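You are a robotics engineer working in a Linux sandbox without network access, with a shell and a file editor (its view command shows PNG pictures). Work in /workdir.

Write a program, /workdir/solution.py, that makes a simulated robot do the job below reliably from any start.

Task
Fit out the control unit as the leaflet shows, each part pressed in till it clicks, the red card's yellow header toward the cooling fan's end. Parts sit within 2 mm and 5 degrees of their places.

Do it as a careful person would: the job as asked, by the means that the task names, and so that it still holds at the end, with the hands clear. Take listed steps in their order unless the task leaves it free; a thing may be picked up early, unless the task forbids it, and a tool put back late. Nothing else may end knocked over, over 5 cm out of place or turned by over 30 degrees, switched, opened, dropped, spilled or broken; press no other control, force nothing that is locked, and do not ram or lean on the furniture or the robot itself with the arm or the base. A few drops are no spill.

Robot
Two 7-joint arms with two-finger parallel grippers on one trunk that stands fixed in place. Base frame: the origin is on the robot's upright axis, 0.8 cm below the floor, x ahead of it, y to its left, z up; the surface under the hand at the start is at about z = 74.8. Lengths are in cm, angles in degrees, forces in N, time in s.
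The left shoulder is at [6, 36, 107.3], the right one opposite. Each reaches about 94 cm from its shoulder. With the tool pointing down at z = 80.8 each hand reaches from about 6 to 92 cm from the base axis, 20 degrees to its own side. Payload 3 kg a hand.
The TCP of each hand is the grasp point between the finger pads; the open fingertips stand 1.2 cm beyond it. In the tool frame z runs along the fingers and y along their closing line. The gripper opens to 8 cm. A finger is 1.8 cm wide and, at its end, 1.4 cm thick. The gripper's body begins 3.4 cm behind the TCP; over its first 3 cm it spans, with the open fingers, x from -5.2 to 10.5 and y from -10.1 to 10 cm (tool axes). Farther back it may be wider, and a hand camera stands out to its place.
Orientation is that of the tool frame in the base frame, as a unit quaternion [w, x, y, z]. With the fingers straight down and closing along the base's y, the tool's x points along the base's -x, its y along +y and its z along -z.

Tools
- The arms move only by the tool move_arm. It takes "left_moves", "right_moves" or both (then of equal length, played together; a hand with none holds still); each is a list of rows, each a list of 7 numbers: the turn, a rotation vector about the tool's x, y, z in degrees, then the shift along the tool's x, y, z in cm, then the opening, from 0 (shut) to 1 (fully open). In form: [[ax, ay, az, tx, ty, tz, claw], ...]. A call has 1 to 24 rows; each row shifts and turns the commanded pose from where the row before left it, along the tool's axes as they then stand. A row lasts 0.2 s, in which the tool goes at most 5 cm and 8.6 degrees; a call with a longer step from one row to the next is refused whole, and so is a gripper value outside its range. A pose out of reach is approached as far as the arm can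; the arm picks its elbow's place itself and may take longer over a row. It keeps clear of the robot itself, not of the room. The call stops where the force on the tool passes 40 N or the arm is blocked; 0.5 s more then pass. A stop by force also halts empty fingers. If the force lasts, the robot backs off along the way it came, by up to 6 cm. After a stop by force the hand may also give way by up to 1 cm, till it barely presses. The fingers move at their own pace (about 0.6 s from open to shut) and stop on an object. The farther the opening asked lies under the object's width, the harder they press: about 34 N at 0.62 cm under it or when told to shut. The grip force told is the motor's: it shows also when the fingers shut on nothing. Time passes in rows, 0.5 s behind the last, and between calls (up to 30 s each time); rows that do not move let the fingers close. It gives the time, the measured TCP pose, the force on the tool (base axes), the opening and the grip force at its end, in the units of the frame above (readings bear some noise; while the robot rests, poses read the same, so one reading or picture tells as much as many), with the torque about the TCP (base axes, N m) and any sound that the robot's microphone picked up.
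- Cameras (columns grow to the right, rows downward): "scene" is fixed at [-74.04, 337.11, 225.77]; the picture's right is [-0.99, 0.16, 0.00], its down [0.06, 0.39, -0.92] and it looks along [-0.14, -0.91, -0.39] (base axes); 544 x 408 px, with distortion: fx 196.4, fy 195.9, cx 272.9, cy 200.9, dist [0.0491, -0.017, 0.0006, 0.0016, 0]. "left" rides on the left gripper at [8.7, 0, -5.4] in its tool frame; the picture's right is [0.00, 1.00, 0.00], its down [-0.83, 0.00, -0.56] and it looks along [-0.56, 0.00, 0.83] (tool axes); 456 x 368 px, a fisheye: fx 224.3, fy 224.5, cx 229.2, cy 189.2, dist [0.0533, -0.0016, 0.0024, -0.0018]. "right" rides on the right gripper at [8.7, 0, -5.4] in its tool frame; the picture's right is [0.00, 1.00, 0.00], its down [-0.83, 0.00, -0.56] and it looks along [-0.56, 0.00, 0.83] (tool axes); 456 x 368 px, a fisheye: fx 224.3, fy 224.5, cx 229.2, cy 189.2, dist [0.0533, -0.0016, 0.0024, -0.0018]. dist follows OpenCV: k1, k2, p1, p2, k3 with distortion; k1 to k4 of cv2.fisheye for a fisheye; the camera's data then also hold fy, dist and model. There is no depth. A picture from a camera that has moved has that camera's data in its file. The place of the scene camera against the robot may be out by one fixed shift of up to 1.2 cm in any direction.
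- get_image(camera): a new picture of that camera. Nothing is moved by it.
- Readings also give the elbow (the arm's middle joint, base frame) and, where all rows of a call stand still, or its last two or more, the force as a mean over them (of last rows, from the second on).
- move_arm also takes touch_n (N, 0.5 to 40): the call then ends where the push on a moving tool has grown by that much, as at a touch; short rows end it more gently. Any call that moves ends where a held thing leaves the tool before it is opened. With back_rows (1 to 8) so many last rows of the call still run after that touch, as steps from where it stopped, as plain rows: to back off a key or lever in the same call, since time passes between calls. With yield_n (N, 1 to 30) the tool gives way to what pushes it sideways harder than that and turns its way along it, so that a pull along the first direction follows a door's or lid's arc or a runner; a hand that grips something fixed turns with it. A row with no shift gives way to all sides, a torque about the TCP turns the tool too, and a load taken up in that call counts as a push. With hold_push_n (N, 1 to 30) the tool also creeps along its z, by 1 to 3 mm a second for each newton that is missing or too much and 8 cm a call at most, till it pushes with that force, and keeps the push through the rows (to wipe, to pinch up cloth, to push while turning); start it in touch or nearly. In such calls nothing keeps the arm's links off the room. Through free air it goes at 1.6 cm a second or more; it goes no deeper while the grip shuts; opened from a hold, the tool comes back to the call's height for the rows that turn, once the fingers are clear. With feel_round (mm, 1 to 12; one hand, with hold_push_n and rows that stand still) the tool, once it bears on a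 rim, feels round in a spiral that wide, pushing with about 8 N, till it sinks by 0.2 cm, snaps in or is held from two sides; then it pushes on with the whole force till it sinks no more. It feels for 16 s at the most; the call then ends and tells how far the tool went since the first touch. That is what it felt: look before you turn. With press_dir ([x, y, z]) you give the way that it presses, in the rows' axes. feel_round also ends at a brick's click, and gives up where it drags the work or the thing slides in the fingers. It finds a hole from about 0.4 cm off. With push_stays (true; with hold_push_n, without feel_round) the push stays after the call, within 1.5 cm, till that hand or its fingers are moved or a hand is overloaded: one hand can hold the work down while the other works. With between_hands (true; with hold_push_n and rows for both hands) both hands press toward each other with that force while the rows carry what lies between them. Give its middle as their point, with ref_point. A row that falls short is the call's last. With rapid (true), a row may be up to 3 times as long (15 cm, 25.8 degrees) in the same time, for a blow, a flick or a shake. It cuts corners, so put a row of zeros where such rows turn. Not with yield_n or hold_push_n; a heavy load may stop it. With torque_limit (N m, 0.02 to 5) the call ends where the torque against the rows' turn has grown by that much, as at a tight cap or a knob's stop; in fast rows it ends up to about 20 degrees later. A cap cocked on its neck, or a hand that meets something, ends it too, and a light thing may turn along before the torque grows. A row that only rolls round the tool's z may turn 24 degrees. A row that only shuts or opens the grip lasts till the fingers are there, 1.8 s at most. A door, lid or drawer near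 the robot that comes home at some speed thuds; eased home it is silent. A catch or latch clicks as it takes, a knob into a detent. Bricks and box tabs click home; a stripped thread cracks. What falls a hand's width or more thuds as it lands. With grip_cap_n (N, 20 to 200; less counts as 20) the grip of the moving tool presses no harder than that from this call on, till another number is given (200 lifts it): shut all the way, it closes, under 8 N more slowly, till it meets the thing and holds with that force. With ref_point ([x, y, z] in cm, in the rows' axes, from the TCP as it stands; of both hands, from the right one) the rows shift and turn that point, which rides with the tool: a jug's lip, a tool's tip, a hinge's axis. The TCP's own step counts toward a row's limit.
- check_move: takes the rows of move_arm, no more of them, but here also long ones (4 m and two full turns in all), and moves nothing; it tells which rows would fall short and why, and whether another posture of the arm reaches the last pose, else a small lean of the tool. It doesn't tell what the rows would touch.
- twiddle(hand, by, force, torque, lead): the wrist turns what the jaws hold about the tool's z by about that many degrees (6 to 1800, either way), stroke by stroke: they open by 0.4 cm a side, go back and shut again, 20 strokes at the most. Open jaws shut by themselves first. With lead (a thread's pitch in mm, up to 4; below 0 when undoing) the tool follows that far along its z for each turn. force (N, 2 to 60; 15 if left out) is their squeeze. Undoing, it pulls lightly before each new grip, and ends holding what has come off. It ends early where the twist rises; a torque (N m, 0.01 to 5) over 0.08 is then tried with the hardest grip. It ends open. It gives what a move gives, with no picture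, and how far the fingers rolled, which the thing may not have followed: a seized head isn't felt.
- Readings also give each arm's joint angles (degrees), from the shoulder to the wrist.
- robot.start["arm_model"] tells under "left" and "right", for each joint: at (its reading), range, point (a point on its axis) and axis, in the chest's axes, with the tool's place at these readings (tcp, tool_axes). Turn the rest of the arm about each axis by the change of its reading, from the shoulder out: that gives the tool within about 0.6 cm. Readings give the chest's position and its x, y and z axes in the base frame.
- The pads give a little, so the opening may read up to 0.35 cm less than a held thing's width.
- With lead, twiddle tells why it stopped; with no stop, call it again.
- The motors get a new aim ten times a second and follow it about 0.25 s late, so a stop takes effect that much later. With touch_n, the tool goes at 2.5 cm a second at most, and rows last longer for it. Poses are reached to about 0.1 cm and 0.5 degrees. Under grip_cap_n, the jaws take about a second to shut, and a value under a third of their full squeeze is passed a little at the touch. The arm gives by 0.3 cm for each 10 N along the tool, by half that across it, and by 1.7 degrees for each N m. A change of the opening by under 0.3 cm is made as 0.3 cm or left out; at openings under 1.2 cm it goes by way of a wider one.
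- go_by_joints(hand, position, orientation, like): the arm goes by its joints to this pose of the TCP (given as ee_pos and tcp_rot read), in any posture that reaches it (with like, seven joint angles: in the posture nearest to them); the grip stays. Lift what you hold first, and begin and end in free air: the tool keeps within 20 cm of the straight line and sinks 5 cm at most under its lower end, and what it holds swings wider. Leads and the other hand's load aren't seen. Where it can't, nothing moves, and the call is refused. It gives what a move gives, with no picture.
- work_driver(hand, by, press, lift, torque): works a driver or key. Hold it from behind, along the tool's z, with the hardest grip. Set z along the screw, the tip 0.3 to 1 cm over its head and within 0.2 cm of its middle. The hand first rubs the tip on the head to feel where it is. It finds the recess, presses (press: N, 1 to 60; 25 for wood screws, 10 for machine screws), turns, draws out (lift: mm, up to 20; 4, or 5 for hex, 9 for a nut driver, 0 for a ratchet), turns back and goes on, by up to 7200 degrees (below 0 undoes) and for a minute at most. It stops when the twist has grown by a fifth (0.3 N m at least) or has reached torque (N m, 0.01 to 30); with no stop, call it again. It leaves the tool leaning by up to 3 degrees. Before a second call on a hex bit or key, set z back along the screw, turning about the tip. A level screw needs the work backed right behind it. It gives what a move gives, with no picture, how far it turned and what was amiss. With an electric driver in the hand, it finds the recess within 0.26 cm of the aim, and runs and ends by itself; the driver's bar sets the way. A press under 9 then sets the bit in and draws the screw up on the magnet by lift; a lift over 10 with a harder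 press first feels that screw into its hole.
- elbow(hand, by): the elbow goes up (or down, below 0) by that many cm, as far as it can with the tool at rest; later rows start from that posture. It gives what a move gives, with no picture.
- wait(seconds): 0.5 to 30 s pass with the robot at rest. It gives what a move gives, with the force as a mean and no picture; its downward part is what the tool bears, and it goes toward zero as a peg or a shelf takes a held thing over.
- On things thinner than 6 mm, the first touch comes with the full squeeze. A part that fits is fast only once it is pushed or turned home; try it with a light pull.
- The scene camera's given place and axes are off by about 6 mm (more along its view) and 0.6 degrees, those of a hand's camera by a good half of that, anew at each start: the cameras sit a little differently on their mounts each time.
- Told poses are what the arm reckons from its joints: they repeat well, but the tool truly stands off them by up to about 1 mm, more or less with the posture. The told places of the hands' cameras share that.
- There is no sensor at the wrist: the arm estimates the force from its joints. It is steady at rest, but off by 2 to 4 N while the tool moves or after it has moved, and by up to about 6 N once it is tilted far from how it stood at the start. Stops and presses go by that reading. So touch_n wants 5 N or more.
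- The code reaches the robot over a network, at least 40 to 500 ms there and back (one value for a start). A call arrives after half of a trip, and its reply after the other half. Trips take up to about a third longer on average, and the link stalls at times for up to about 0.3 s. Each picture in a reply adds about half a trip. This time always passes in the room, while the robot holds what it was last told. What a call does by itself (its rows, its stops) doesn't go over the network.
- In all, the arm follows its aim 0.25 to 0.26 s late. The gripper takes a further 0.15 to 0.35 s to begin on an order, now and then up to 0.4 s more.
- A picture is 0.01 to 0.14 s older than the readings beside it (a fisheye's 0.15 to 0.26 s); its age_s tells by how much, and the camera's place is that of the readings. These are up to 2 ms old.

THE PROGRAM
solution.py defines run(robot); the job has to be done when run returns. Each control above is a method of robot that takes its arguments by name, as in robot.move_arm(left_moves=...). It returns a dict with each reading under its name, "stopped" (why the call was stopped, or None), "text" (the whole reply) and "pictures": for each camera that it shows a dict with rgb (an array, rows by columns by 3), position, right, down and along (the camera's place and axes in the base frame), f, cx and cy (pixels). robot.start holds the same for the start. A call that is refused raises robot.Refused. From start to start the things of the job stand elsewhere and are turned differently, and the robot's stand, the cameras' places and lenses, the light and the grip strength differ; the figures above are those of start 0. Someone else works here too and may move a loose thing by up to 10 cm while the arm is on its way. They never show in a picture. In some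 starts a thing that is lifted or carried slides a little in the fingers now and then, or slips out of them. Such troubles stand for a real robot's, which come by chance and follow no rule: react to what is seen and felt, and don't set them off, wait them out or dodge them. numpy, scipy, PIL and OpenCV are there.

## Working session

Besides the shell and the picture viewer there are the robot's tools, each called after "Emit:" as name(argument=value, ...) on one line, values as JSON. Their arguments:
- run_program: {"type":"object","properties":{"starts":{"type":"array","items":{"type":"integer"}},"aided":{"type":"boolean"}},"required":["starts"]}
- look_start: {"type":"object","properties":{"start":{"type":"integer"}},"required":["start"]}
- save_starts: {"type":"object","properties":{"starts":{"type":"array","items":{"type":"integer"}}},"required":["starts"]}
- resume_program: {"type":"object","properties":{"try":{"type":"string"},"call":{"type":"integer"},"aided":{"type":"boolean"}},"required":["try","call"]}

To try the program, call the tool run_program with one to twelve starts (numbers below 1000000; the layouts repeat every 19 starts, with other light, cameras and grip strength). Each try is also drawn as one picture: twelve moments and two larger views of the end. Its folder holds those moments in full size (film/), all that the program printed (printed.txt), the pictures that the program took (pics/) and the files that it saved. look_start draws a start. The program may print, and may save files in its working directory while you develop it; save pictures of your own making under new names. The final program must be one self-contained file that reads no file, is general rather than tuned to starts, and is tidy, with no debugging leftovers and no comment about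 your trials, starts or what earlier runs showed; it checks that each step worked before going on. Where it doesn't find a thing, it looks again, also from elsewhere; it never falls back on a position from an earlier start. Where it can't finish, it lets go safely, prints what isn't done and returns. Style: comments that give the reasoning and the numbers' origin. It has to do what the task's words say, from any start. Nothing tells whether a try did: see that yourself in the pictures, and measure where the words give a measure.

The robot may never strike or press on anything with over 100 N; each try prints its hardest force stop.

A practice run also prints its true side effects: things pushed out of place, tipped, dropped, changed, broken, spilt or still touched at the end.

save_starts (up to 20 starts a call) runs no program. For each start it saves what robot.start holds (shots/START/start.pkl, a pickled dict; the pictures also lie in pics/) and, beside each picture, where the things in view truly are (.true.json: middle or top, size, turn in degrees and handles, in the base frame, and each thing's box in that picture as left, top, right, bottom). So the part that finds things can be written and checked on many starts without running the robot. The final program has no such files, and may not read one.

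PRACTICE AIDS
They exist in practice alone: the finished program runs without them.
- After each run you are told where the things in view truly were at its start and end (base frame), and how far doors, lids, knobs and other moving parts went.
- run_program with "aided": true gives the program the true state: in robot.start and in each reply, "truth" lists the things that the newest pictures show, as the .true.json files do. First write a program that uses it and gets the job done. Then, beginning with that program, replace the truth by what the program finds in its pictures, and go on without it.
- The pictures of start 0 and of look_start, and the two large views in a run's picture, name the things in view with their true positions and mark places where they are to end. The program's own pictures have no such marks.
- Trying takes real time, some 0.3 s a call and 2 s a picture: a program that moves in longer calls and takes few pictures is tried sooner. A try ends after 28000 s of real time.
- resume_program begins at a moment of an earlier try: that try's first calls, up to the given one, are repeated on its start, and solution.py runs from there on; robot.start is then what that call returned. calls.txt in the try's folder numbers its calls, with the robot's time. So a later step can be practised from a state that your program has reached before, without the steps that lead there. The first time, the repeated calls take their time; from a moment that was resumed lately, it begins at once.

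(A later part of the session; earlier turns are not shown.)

View /workdir/view/a.png

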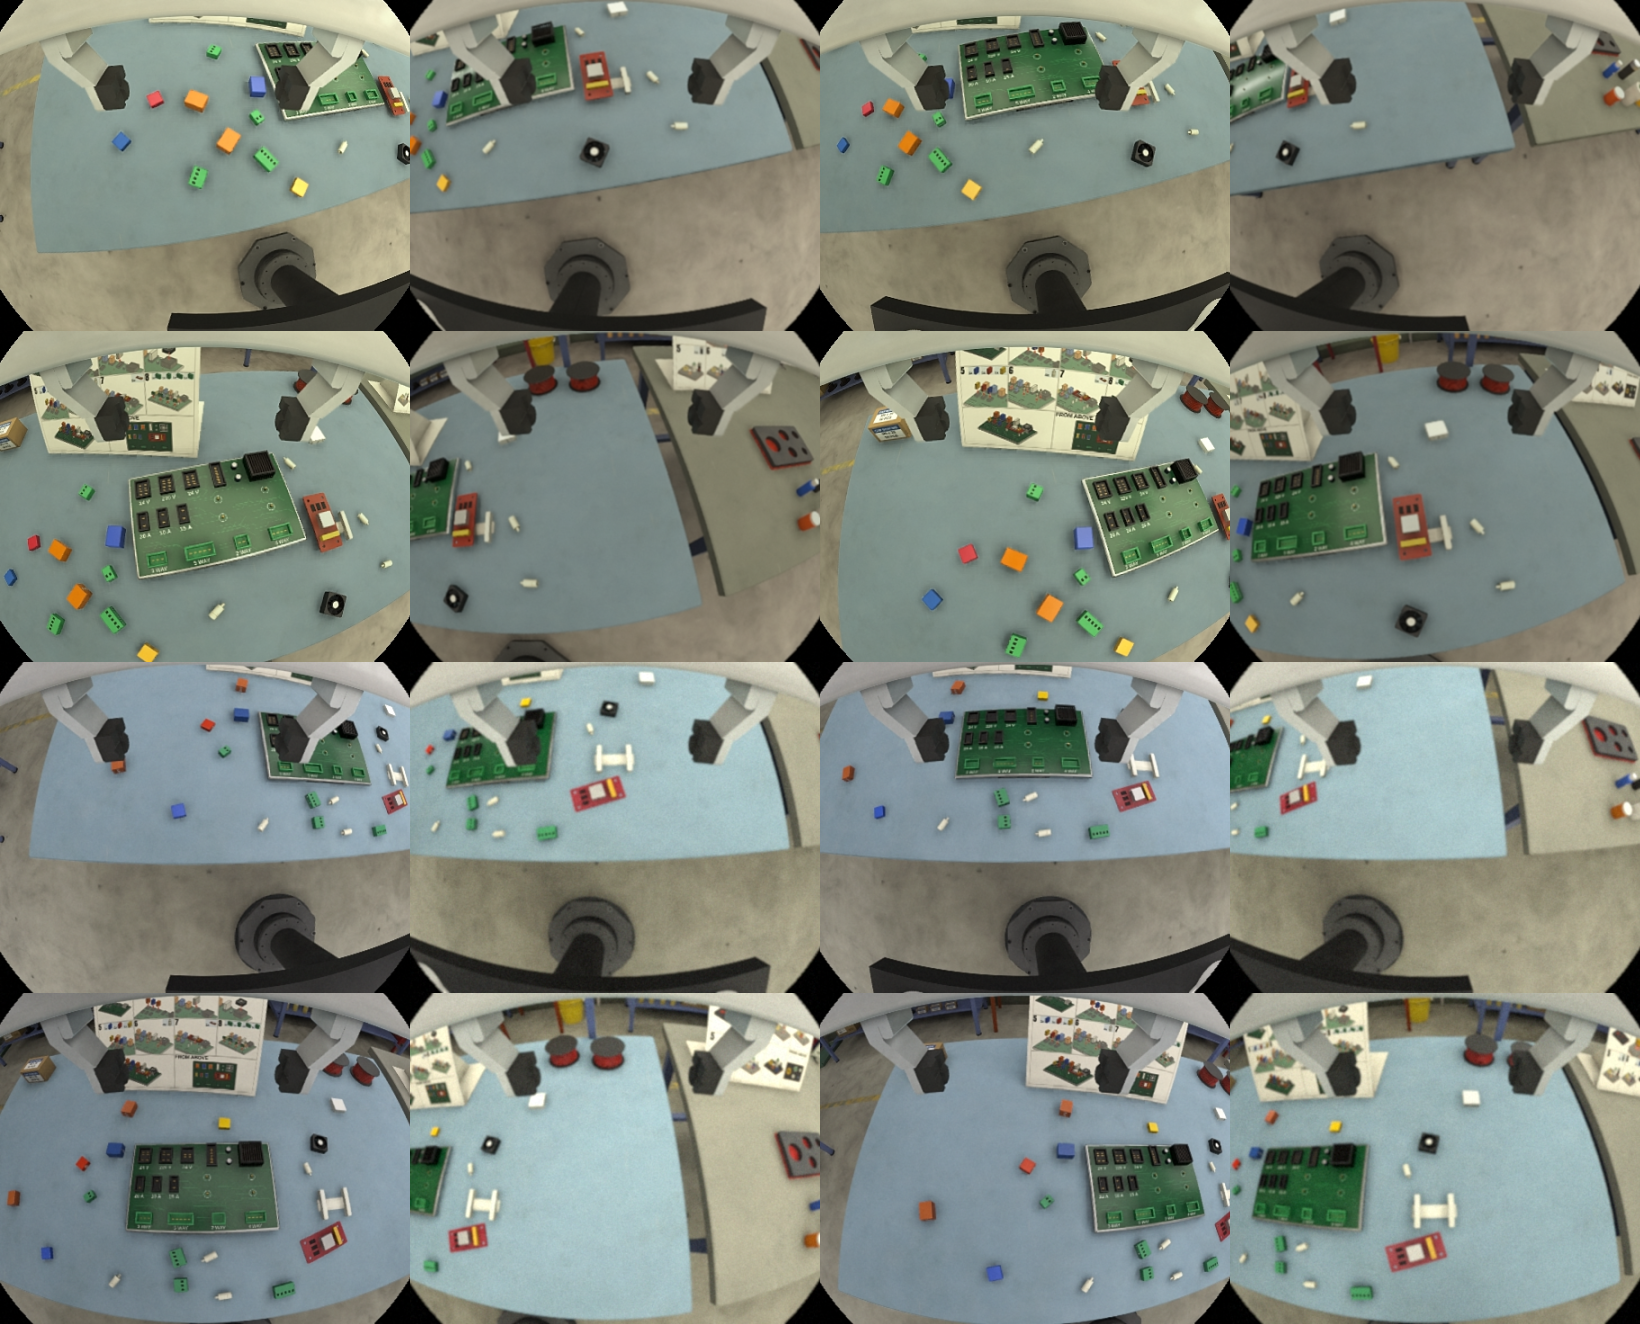

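```bash
cd /workdir; ls -la . src dev runs; cat src/10_geometry.py
```

```text
.:
total 64
drwxr-xr-x  9 agent agent  4096 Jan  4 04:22 .
drwxr-xr-x 22 root  root   4096 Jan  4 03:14 ..
drwxr-xr-x  2 agent agent  4096 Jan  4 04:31 dev
drwxr-xr-x  2 agent agent  4096 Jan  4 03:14 pics
drwxr-xr-x 21 agent agent  4096 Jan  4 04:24 runs
drwxr-xr-x 21 agent agent  4096 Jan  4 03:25 shots
-rw-r--r--  1 agent agent 23216 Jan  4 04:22 solution.py
drwxr-xr-x  2 agent agent  4096 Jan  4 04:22 src
drwxr-xr-x  3 agent agent  4096 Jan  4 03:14 start0
drwxr-xr-x  2 agent agent  4096 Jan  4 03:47 view

dev:
total 9416
drwxr-xr-x 2 agent agent    4096 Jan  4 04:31 .
drwxr-xr-x 9 agent agent    4096 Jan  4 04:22 ..
-rw-r--r-- 1 agent agent 9574042 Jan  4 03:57 ba0.pkl
-rw-r--r-- 1 agent agent    2757 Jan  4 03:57 ba0.py
-rw-r--r-- 1 agent agent    1951 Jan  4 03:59 ba1.py
-rw-r--r-- 1 agent agent    1608 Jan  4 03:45 base.py
-rw-r--r-- 1 agent agent    4392 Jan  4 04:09 e1.py
-rw-r--r-- 1 agent agent     313 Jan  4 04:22 e2.py
-rw-r--r-- 1 agent agent    2489 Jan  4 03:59 edge.py
-rw-r--r-- 1 agent agent    1834 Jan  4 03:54 kin.py
-rw-r--r-- 1 agent agent     407 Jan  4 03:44 mont.py
-rw-r--r-- 1 agent agent    1573 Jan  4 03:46 mot.py
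-rw-r--r-- 1 agent agent    1580 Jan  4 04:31 off.py
-rw-r--r-- 1 agent agent     580 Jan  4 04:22 rec.py
-rw-r--r-- 1 agent agent     445 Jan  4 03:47 show.py
-rw-r--r-- 1 agent agent     131 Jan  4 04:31 t.py

runs:
total 84
drwxr-xr-x 21 agent agent 4096 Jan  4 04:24 .
drwxr-xr-x  9 agent agent 4096 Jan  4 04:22 ..
drwxr-xr-x  3 agent agent 4096 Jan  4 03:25 002_start1
drwxr-xr-x  4 agent agent 4096 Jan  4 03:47 003_start0
drwxr-xr-x  4 agent agent 4096 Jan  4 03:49 004_start0
drwxr-xr-x  4 agent agent 4096 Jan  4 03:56 005_start0
drwxr-xr-x  4 agent agent 4096 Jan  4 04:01 006_start0
drwxr-xr-x  4 agent agent 4096 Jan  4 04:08 007_start0
drwxr-xr-x  4 agent agent 4096 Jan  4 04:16 008_start0
drwxr-xr-x  4 agent agent 4096 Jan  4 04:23 009_start0
drwxr-xr-x  4 agent agent 4096 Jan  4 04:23 009_start1
drwxr-xr-x  4 agent agent 4096 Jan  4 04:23 009_start10
drwxr-xr-x  4 agent agent 4096 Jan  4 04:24 009_start11
drwxr-xr-x  4 agent agent 4096 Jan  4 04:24 009_start2
drwxr-xr-x  4 agent agent 4096 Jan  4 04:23 009_start3
drwxr-xr-x  4 agent agent 4096 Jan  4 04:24 009_start4
drwxr-xr-x  4 agent agent 4096 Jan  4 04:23 009_start5
drwxr-xr-x  4 agent agent 4096 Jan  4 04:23 009_start6
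drwxr-xr-x  4 agent agent 4096 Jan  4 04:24 009_start7
drwxr-xr-x  4 agent agent 4096 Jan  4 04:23 009_start8
drwxr-xr-x  4 agent agent 4096 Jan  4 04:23 009_start9

src:
total 40
drwxr-xr-x 2 agent agent 4096 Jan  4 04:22 .
drwxr-xr-x 9 agent agent 4096 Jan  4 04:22 ..
-rw-r--r-- 1 agent agent 5317 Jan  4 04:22 10_geometry.py
-rw-r--r-- 1 agent agent 4652 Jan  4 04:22 20_kit.py
-rw-r--r-- 1 agent agent 9652 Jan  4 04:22 30_arm.py
-rw-r--r-- 1 agent agent 2702 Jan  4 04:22 40_view.py
"""Fit out the control unit as its leaflet shows.

The hand cameras find the board and are calibrated on it. Then each part, in
the leaflet's order, is looked at from close by, picked up, turned upright by
passing it from hand to hand (the hand is too bulky to tip by 90 degrees next
to the bench), lined up with its socket by sight and pressed in till it clicks.

Lengths are in cm, angles in degrees, forces in N; poses are 4 x 4 matrices.
"""
import itertools
from dataclasses import dataclass

import cv2
import numpy as np
from scipy.ndimage import gaussian_filter1d
from scipy.optimize import least_squares
from scipy.spatial.transform import Rotation


class Trouble(Exception):
    """A step did not work out; the caller may look again and repeat it."""


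# ------------------------------------------------------------------ geometry

X, Y, Z = np.eye(3)
CORNERS = np.array(list(itertools.product((-1.0, 1.0), repeat=3)))


def unit(v):
    v = np.asarray(v, float)
    return v / (np.linalg.norm(v, axis=-1, keepdims=True) + 1e-12)


def shift(*offset):
    T = np.eye(4)
    T[:3, 3] = np.ravel(offset)
    return T


def turn(rotation_vector):
    T = np.eye(4)
    T[:3, :3] = Rotation.from_rotvec(rotation_vector, degrees=True).as_matrix()
    return T


def frame(x, z, origin=(0, 0, 0)):
    """The pose with this z axis whose x axis lies as near to x as it can."""
    T = shift(origin)
    T[:3, 2] = unit(z)
    T[:3, 1] = unit(np.cross(z, x))
    T[:3, 0] = np.cross(T[:3, 1], T[:3, 2])
    return T


def nudge(step):
    """The pose for a shift (first three numbers) and a rotation vector."""
    return shift(step[:3]) @ turn(step[3:])


def inverse(T):
    return np.linalg.inv(T)


def place(T, points):
    return np.asarray(points, float) @ T[:3, :3].T + T[:3, 3]


def difference(A, B):
    """Shift and rotation vector that lead from pose A to pose B, in A's axes."""
    D = inverse(A) @ B
    return np.r_[D[:3, 3], Rotation.from_matrix(D[:3, :3]).as_rotvec(degrees=True)]


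def distance(A, B):
    """How far apart two poses are, in cm and in degrees."""
    return np.linalg.norm(difference(A, B).reshape(2, 3), axis=1)


class Boxes:
    """A set of oriented boxes: poses (..., n, 4, 4) and half sizes (n, 3)."""

    def __init__(self, poses=(), halves=()):
        self.halves = np.asarray(halves, float).reshape(-1, 3)
        self.poses = np.asarray(poses, float) if len(self.halves) else np.zeros((0, 4, 4))

    @classmethod
    def spanning(cls, ranges):
        """Boxes from rows of (x0, x1, y0, y1, z0, z1)."""
        r = np.asarray(ranges, float).reshape(-1, 3, 2)
        return cls([shift(c) for c in r.mean(2)], abs(r[..., 1] - r[..., 0]) / 2)

    def __add__(self, other):
        return Boxes(np.concatenate([self.poses, other.poses], -3), np.vstack([self.halves, other.halves]))

    def at(self, T):
        """The boxes carried to a pose, or to each of a stack of poses."""
        return Boxes(np.asarray(T)[..., None, :, :] @ self.poses, self.halves)

    def grown(self, by):
        return Boxes(self.poses, self.halves + np.asarray(by, float).reshape(-1, 1))

    def lowest(self):
        return (self.poses[..., 2, 3] - (abs(self.poses[..., 2, :3]) * self.halves).sum(-1)).min(-1)

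    def hide(self, eye, points):
        """Which of the points lie behind or in a box, as seen from the eye."""
        R, centres = self.poses[:, :3, :3], self.poses[:, :3, 3]
        start = np.einsum("bi,bij->bj", eye - centres, R)[:, None]
        way = (points - eye) @ R
        way[abs(way) < 1e-9] = 1e-9
        a, b = (-self.halves[:, None] - start) / way, (self.halves[:, None] - start) / way
        enter, leave = np.minimum(a, b).max(2), np.maximum(a, b).min(2)
        return ((enter < leave) & (enter < 1) & (leave > 0)).any(0)

    def gap(self, other, enough=3.0):
        """The least distance to the other boxes for each pose of the stack (negative: overlap).

        The separating axis test gives a lower bound, which errs on the safe side.
        """
        A = self.poses.reshape(-1, len(self.halves), 4, 4)
        out = np.full(len(A), float(enough))
        # Pairs that are far apart even with a ball round our box need no closer test.
        local = np.einsum("nabi,bij->nabj", A[:, :, None, :3, 3] - other.poses[:, :3, 3], other.poses[:, :3, :3])
        apart = np.linalg.norm(np.maximum(abs(local) - other.halves, 0), axis=-1)
        n, a, b = np.nonzero(apart - np.linalg.norm(self.halves, axis=1)[:, None] < enough)
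        R = other.poses[b, :3, :3].transpose(0, 2, 1) @ A[n, a, :3, :3]
        t, M, hb, ha = local[n, a, b], abs(R), other.halves[b], self.halves[a]
        faces_b = abs(t) - hb - np.einsum("nij,nj->ni", M, ha)
        faces_a = abs(np.einsum("ni,nij->nj", t, R)) - ha - np.einsum("ni,nij->nj", hb, M)
        i, k = [1, 2, 0], [2, 0, 1]
        edges = (abs(t[:, k, None] * R[:, i] - t[:, i, None] * R[:, k])
                 - hb[:, i, None] * M[:, k] - hb[:, k, None] * M[:, i]
                 - ha[:, None, i] * M[:, :, k] - ha[:, None, k] * M[:, :, i])
        sine = np.sqrt(np.maximum(1 - R * R, 1e-12))
        edges = np.where(sine > 0.05, edges / sine, -np.inf).reshape(-1, 9)
        np.minimum.at(out, n, np.hstack([faces_a, faces_b, edges]).max(1))
        return out.reshape(self.poses.shape[:-3])
```

```bash
cd /workdir; cat src/20_kit.py
```

```text
# ------------------------------------------------------------------- the kit
# The figures are the kit's proportions, measured in close hand camera pictures
# and given for a chassis 30 cm long. The whole kit shares one scale, which is
# measured on the board at each run.
# Board frame: origin in the middle of the circuit board's top, x toward the
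# fan's end, y toward the relays. Part frame: origin in the middle of the body,
# axes as the board's when the part is fitted.

BOARD_HEIGHT = 1.5  # the circuit board's top over the bench


@dataclass(frozen=True)
class Solid:
    """An upright block or cylinder of one colour."""
    colour: str
    middle: tuple
    size: tuple
    round: bool = False

    def vertices(self, scale):
        unit_shape = CORNERS
        if self.round:
            unit_shape = np.array([(np.cos(a), np.sin(a), z) for a in np.arange(20) * np.pi / 10 for z in (-1, 1)])
        return scale * (unit_shape * self.size / 2 + self.middle)


def boxes_of(solids, scale):
    return Boxes([shift(scale * np.array(s.middle)) for s in solids], [scale / 2 * np.array(s.size) for s in solids])


@dataclass(frozen=True)
class Kind:
    name: str
    colour: str
    size: tuple
    turns: int = 2       # in so many ways round its z axis does it fit
    extras: tuple = ()   # further solids on the body
    hold: float = 1.15   # how far the fingertips may reach down from its top and still clear the socket
    ways: int = 0        # wire entries of a terminal block

    @property
    def solids(self):
        return (Solid(self.colour, (0, 0, 0), self.size, self.turns > 4),) + self.extras


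RELAY, FUSE = (2.1, 2.8, 3.6), (1.2, 2.6, 2.6)
ORANGE_RELAY = Kind("orange relay", "orange", RELAY)
BLUE_RELAY = Kind("blue relay", "blue", RELAY)
ENCODER = Kind("encoder module", "white", (1.5, 4.2, 4.0))
FAN = Kind("cooling fan", "black", (4.0, 4.0, 1.6), 4, (Solid("white", (0, 0, 0.8), (1.25, 1.25, 0.02), True),), 0.85)
YELLOW_FUSE = Kind("yellow fuse", "yellow", FUSE)
RED_FUSE = Kind("red fuse", "red", FUSE)
BLUE_FUSE = Kind("blue fuse", "blue", FUSE)
PILLAR = Kind("board pillar", "white", (1.2, 1.2, 2.4), 12, (Solid("white", (0, 0, 1.53), (0.45, 0.45, 0.66), True),))
# The card's "body" is its shield can, by which it is held.
CARD = Kind("logic card", "white", (2.8, 2.8, 1.2), 1,
            (Solid("red", (0, 0, -0.73), (11.0, 5.2, 0.26)), Solid("yellow", (3.0, 0, -0.15), (0.9, 4.0, 0.9))), 0.95)
BLOCKS = {n: Kind(f"{n}-way terminal block", "green", (0.762 * n + 0.2, 1.5, 2.4), ways=n) for n in (2, 3, 4, 5)}
KINDS = (ORANGE_RELAY, BLUE_RELAY, ENCODER, FAN, YELLOW_FUSE, RED_FUSE, BLUE_FUSE, PILLAR, CARD, *BLOCKS.values())


@dataclass(frozen=True)
class Seat:
    kind: Kind
    x: float
    y: float
    floor: float  # height of the body's underside when the part is home
    entry: float  # how much higher it stands when it bears on the rim, stud or pins


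STUDS = ((1, 1.5), (10, 1.5), (1, -1.9), (10, -1.9))
# Steps 2 to 8 of the leaflet (step 1 is the bare board). The print beside each
# socket agrees: 24 V is orange, 220 V blue; 20 A is yellow, 10 A red, 15 A blue.
STEPS = (
    (Seat(ORANGE_RELAY, -12, 6.2, 0.25, 0.8), Seat(BLUE_RELAY, -7.5, 6.2, 0.25, 0.8), Seat(ORANGE_RELAY, -3, 6.2, 0.25, 0.8)),
    (Seat(ENCODER, 2, 6.2, 0.25, 0.8),),
    (Seat(FAN, 10, 6.0, 2.1, 0.5),),
    (Seat(YELLOW_FUSE, -12.5, 0, 0.25, 0.8), Seat(RED_FUSE, -9, 0, 0.25, 0.8), Seat(BLUE_FUSE, -5.5, 0, 0.25, 0.8)),
    tuple(Seat(PILLAR, x, y, 0.0, 0.7) for x, y in STUDS),
    (Seat(CARD, 5.5, -0.2, 2.66, 0.7),),
    tuple(Seat(BLOCKS[n], x, -6.8, 0.25, 0.8) for n, x in ((3, -11), (5, -4), (2, 3), (4, 10))),
)
SEATS = sum(STEPS, ())


def socket_of(seat):
    """A socket is its part's outline plus walls and play of 0.34 a side; the heat sink is a little wider."""
    wall, height = (0.39, 2.5) if seat.kind is FAN else (0.35, 0.95)
    size = (seat.kind.size[0] + 2 * wall, seat.kind.size[1] + 2 * wall, height)
    return Solid("green" if seat.kind.ways else "black", (seat.x, seat.y, height / 2), size)


SOCKETS = tuple(socket_of(seat) for seat in SEATS if seat.kind not in (PILLAR, CARD))
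CAPACITORS = tuple(Solid("white", (5.5, y, 0.6), (0.9, 0.9, 1.2), True) for y in (4.6, 7.2))
CHASSIS = Solid("white", (0, 0, -BOARD_HEIGHT / 2), (30, 19, BOARD_HEIGHT))
CIRCUIT_BOARD = Solid("green", (0, 0, 0), (28.95, 17.95, 0))
RING = 1.34  # diameter of the white ring printed round each stud


def seated_pose(seat, scale):
    return shift(scale * np.array([seat.x, seat.y, seat.floor + seat.kind.size[2] / 2]))


def symmetries(kind):
    return [turn(Z * 360 * i / kind.turns) for i in range(kind.turns)]
```

```bash
cd /workdir; cat src/30_arm.py src/40_view.py
```

```text
# ------------------------------------------------------------------ the arms

FINGERTIP = 1.2    # beyond the TCP
PAD = 0.9          # half a finger's width
CAMERA = frame(Y, (-0.5627, 0, 0.8266), (8.7, 0, -5.4))  # in the tool frame, as the robot's data sheet gives it
TOOL_DOWN = frame(-X, -Z)
# Elbow up and wrist unbent: the middle of the arms' room to move.
RELAXED = np.array([0, 0, 0, 120, 0, 60, -45.0])


def hand_boxes(opening):
    """The hand in its tool frame: the data sheet's extents, split up as the other hand's camera shows them."""
    half = opening / 2
    fingers = [(-w, w, side * (half + inner), side * (half + outer), z0, z1) for side in (-1, 1)
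               for w, inner, outer, z0, z1 in ((PAD, 0, 1.4, -0.5, FINGERTIP), (1.0, 0.7, 2.0, -1.4, -0.5),
                                               (1.1, 1.1, 2.7, -3.4, -1.4))]
    return Boxes.spanning(fingers + [
        (-2.3, 2.3, -10.1, 10.1, -5.5, -3.4), (-3.2, 3.2, -10.1, 10.1, -11, -5.5),  # body
        (-5.3, -2.5, -2.2, 2.2, -9, -4.2), (3.0, 11.0, -1.6, 1.6, -9.5, -4.6),      # box on its back, camera
        (-5.5, 5.5, -5.5, 5.5, -28, -11)])                                          # wrist


def padded_hand(opening):
    """The hand with a margin: small at the fingers, which have to come close to things."""
    return hand_boxes(opening).grown([0.04] * 6 + [0.35] * 5)


class Kinematics:
    """One arm's forward and inverse kinematics, for stacks of postures."""

    def __init__(self, start, side):
        model = start["arm_model"][side]
        chest = frame(start["chest axes"][0], start["chest axes"][2], start["chest position"])
        self.zero = np.array(model["at"], float)
        self.low, self.high = np.array(model["range"], float).T
        self.points = place(chest, model["point"])
        self.axes = unit(model["axis"]) @ chest[:3, :3].T
        self.tool = chest @ frame(model["tool_axes"][0], model["tool_axes"][2], model["tcp"])
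        self.cross = np.array([np.cross(np.eye(3), axis) for axis in self.axes])

    def forward(self, joints):
        """Tool poses, and a point on and the direction of each joint's axis."""
        angles = np.radians(np.atleast_2d(joints) - self.zero)[..., None, None]
        T = np.tile(np.eye(4), (len(angles), 1, 1))
        points, axes = [], []
        for j, K in enumerate(self.cross):
            points.append(T[:, :3, :3] @ self.points[j] + T[:, :3, 3])
            axes.append(T[:, :3, :3] @ self.axes[j])
            T[:, :3, :3] = T[:, :3, :3] @ (np.eye(3) + np.sin(angles[:, j]) * K + (1 - np.cos(angles[:, j])) * K @ K)
            T[:, :3, 3] = points[-1] - T[:, :3, :3] @ self.points[j]
        return T @ self.tool, np.stack(points, 1), np.stack(axes, 1)

    def follow(self, poses, joints, relax=False, rounds=30):
        """Damped least squares from these postures to the poses; gives postures and whether they get there."""
        joints = np.array(np.broadcast_to(joints, (len(poses), 7)), float)
        lever = 30.0  # cm that weigh as much as a radian
        for i in range(rounds):
            T, points, axes = self.forward(joints)
            error = np.hstack([(poses[:, :3, 3] - T[:, :3, 3]) / lever,
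                               Rotation.from_matrix(poses[:, :3, :3] @ T[:, :3, :3].transpose(0, 2, 1)).as_rotvec()])
            J = np.concatenate([np.cross(axes, T[:, None, :3, 3] - points) / lever, axes], 2)
            drift = np.zeros_like(joints)
            if relax and i < rounds - 12:
                drift = np.radians(0.15 * (RELAXED - joints) * [1, 1, 1, 1, 1, 1, 0]
                                   + 0.6 * (np.clip(joints, self.low + 25, self.high - 25) - joints))
            missing = error - np.einsum("nji,nj->ni", J, drift)
            step = drift + (J @ np.linalg.solve(J.transpose(0, 2, 1) @ J + 1e-3 * np.eye(6), missing[..., None]))[..., 0]
            step /= np.maximum(1, 2 * abs(step).max(1, keepdims=True))
            joints = np.clip(joints + np.degrees(step), self.low + 2, self.high - 2)
        return joints, np.linalg.norm(error, axis=1) * lever < 0.05

    def strain(self, joints):
        """A cost for postures near a joint's stop, a stretched elbow or an elbow swung far aside."""
        room = np.minimum(joints - self.low, self.high - joints)
        return (np.maximum(1 - room / 20, 0).sum(-1) * 2 + np.maximum(1 - (joints[..., 3] - 35) / 25, 0) * 2
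                + np.maximum(abs(joints[..., 2]) - 40, 0) / 20)

    def solve(self, poses):
        """The easiest posture for each pose and its strain, which is infinite where there is none."""
        seeds = RELAXED + np.outer((-110, 0, 110), np.eye(7)[6])
        joints, reached = self.follow(np.repeat(poses, 3, 0), np.tile(seeds, (len(poses), 1)), True, 45)
        # The elbow is straight at about 27 degrees; the arm needs a few degrees of room at every joint.
        reached &= (joints[:, 3] > 38) & (np.minimum(joints - self.low, self.high - joints).min(1) > 5)
        strain = np.where(reached, self.strain(joints), np.inf).reshape(-1, 3)
        best = strain.argmin(1)
        return joints.reshape(-1, 3, 7)[np.arange(len(poses)), best], strain.min(1)


class Arm:
    """One arm with its gripper and camera. All calls to the robot go through here."""

    def __init__(self, link, side):
        self.link, self.side = link, side
        self.sign = 1 if side == "left" else -1
        self.kinematics = Kinematics(link.robot.start, side)
        self.claw = 1.0
        self.aim = self.pose           # the commanded pose, from which rows count
        self.mount = np.zeros(6)       # the camera's true place against its told one
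        self.palette = None
        self.load = None               # the Thing in the fingers, its pose in the tool frame

    def reading(self, name):
        return self.link.reply[f"{self.side}_{name}"]

    @property
    def pose(self):
        w, x, y, z = self.reading("tcp_rot")
        T = shift(self.reading("ee_pos"))
        T[:3, :3] = Rotation.from_quat([x, y, z, w]).as_matrix()
        return T

    @property
    def joints(self):
        return np.array(self.reading("joint angles"), float)

    @property
    def opening(self):
        return self.reading("opening")

    def rows_to(self, goal, step=4.8, count=1):
        """Rows for a straight move; a row may go 5 cm and 8.6 degrees."""
        way = difference(self.aim, goal)
        count = int(max(count, np.ceil(np.linalg.norm(way[:3]) / step), np.ceil(np.linalg.norm(way[3:]) / 8.3)))
        return [[float(v) for v in (*way[3:] / count, *way[:3] @ turn(way[3:] * i / count)[:3, :3] / count, self.claw)]
                for i in range(count)]

    def arrive(self, goal):
        """Note the new commanded pose; after a stop it lies where the tool got to."""
        off = distance(goal, self.pose)
        exact = not self.link.reply["stopped"] and off[0] < 0.3 and off[1] < 1.2
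        self.aim = goal if exact else self.pose
        return not self.link.reply["stopped"] and off[0] < 0.5 and off[1] < 2.5

    def move(self, goal, step=4.8, **options):
        """Move in a straight line; tells whether the tool got there."""
        rows = self.rows_to(goal, step)
        for i in range(0, len(rows), 24):
            if self.link.call("move_arm", **{self.side + "_moves": rows[i:i + 24]}, **options)["stopped"]:
                break
        return self.arrive(goal)

    def stay(self, rows=1, **options):
        """Rows that stand still: for the fingers to move or the tool to press."""
        self.link.call("move_arm", **{self.side + "_moves": [[0.0] * 6 + [self.claw]] * rows}, **options)
        self.arrive(self.pose if options else self.aim)

    def grip(self, opening):
        claw = float(np.clip(opening / 8, 0, 1))
        if claw != self.claw:
            self.claw = claw
            self.stay()

    def swing(self, goal, joints):
        """Go by the joints to this pose and posture; tells whether the tool got there."""
        x, y, z, w = Rotation.from_matrix(goal[:3, :3]).as_quat().tolist()
        try:
            self.link.call("go_by_joints", hand=self.side, position=goal[:3, 3].tolist(), orientation=[w, x, y, z],
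                           like=joints.tolist())
        except self.link.robot.Refused:
            return False
        return self.arrive(goal)

    def look(self):
        return View(self.link.robot.get_image(camera=self.side)["pictures"][self.side], self)


class Link:
    """Keeps the robot's latest readings and counts the clicks it has heard."""

    def __init__(self, robot):
        self.robot, self.reply, self.clicks = robot, robot.start, 0

    def call(self, control, **arguments):
        self.reply = getattr(self.robot, control)(**arguments)
        sound = str(self.reply.get("heard") or "")
        self.clicks += "snap" in sound or "click" in sound
        return self.reply


def move_together(goals):
    """Move both arms at once in straight lines; goals maps each arm to its pose."""
    count = max(len(arm.rows_to(goal)) for arm, goal in goals.items())
    rows = {arm.side + "_moves": arm.rows_to(goal, count=count) for arm, goal in goals.items()}
    link = next(iter(goals)).link
    for i in range(0, count, 24):
        if link.call("move_arm", **{name: r[i:i + 24] for name, r in rows.items()})["stopped"]:
            break
    return all([arm.arrive(goal) for arm, goal in goals.items()])


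def tool_for_camera(eye, tilt, heading):
    """The tool pose that puts the camera at the eye, looking so far off the vertical toward this heading."""
    return shift(eye) @ turn(Z * heading) @ turn(-Y * tilt) @ frame(Y, -Z) @ inverse(CAMERA)


# ------------------------------------------------------------------ pictures

class View:
    """A hand camera's picture with its fisheye model."""

    def __init__(self, picture, arm):
        self.arm, self.opening = arm, arm.opening
        self.rgb = np.asarray(picture["rgb"], np.float32)
        self.told = frame(picture["right"], picture["along"], picture["position"])
        self.tool = arm.pose
        self.focal = np.array([picture["f"], picture["fy"]])
        self.centre = np.array([picture["cx"], picture["cy"]])
        self.lens = np.r_[1, picture["dist"]][::-1]
        self.cache = {}

    @property
    def pose(self):
        return self.told @ nudge(self.arm.mount)

    @property
    def eye(self):
        return self.pose[:3, 3]

    def pixels(self, points, pose=None):
        pose = self.pose if pose is None else pose
        q = (points - pose[:3, 3]) @ pose[:3, :3]
        r = np.hypot(q[..., 0], q[..., 1]) + 1e-9
        angle = np.arctan2(r, q[..., 2])
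        return q[..., :2] * (angle * np.polyval(self.lens, angle ** 2) / r)[..., None] * self.focal + self.centre

    def on_level(self, pixels, height):
        """The points at this height that the pixels show."""
        m = (pixels - self.centre) / self.focal
        r = np.linalg.norm(m, axis=-1, keepdims=True) + 1e-9
        angle = r
        for _ in range(6):
            angle = r / np.polyval(self.lens, angle ** 2)
        rays = np.concatenate([m / r * np.sin(angle), np.cos(angle)], -1) @ self.pose[:3, :3].T
        return self.eye + rays * (height - self.eye[2]) / np.minimum(rays[..., 2:], -0.02)

    def framed(self, pixels, margin=5):
        """Which pixels lie in the picture and in the lens's circle, whose radius is about 1.1 focal lengths."""
        inside = (pixels >= margin) & (pixels < np.array(self.rgb.shape[1::-1]) - margin)
        return inside.all(-1) & (np.linalg.norm(pixels - self.centre, axis=-1) < 1.08 * self.focal[0] - margin)

    def hand(self):
        return hand_boxes(self.opening).at(self.pose @ inverse(CAMERA))

    def sees(self, points, blockers=Boxes()):
        """Which points are in the picture and not behind the hand or the blockers."""
        hand = self.hand()
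        front = Boxes(hand.poses[:8], hand.halves[:8]).grown(0.12)  # the rest lies behind the camera
        return self.framed(self.pixels(points)) & ~(front + blockers).hide(self.eye, points)

    def sample(self, image, pixels):
        grid = pixels.astype(np.float32).reshape(len(pixels), -1, 2)
        values = cv2.remap(image, grid[..., 0], grid[..., 1], cv2.INTER_LINEAR, borderMode=cv2.BORDER_REPLICATE)
        return values.reshape(pixels.shape[:-1] + image.shape[2:])
```

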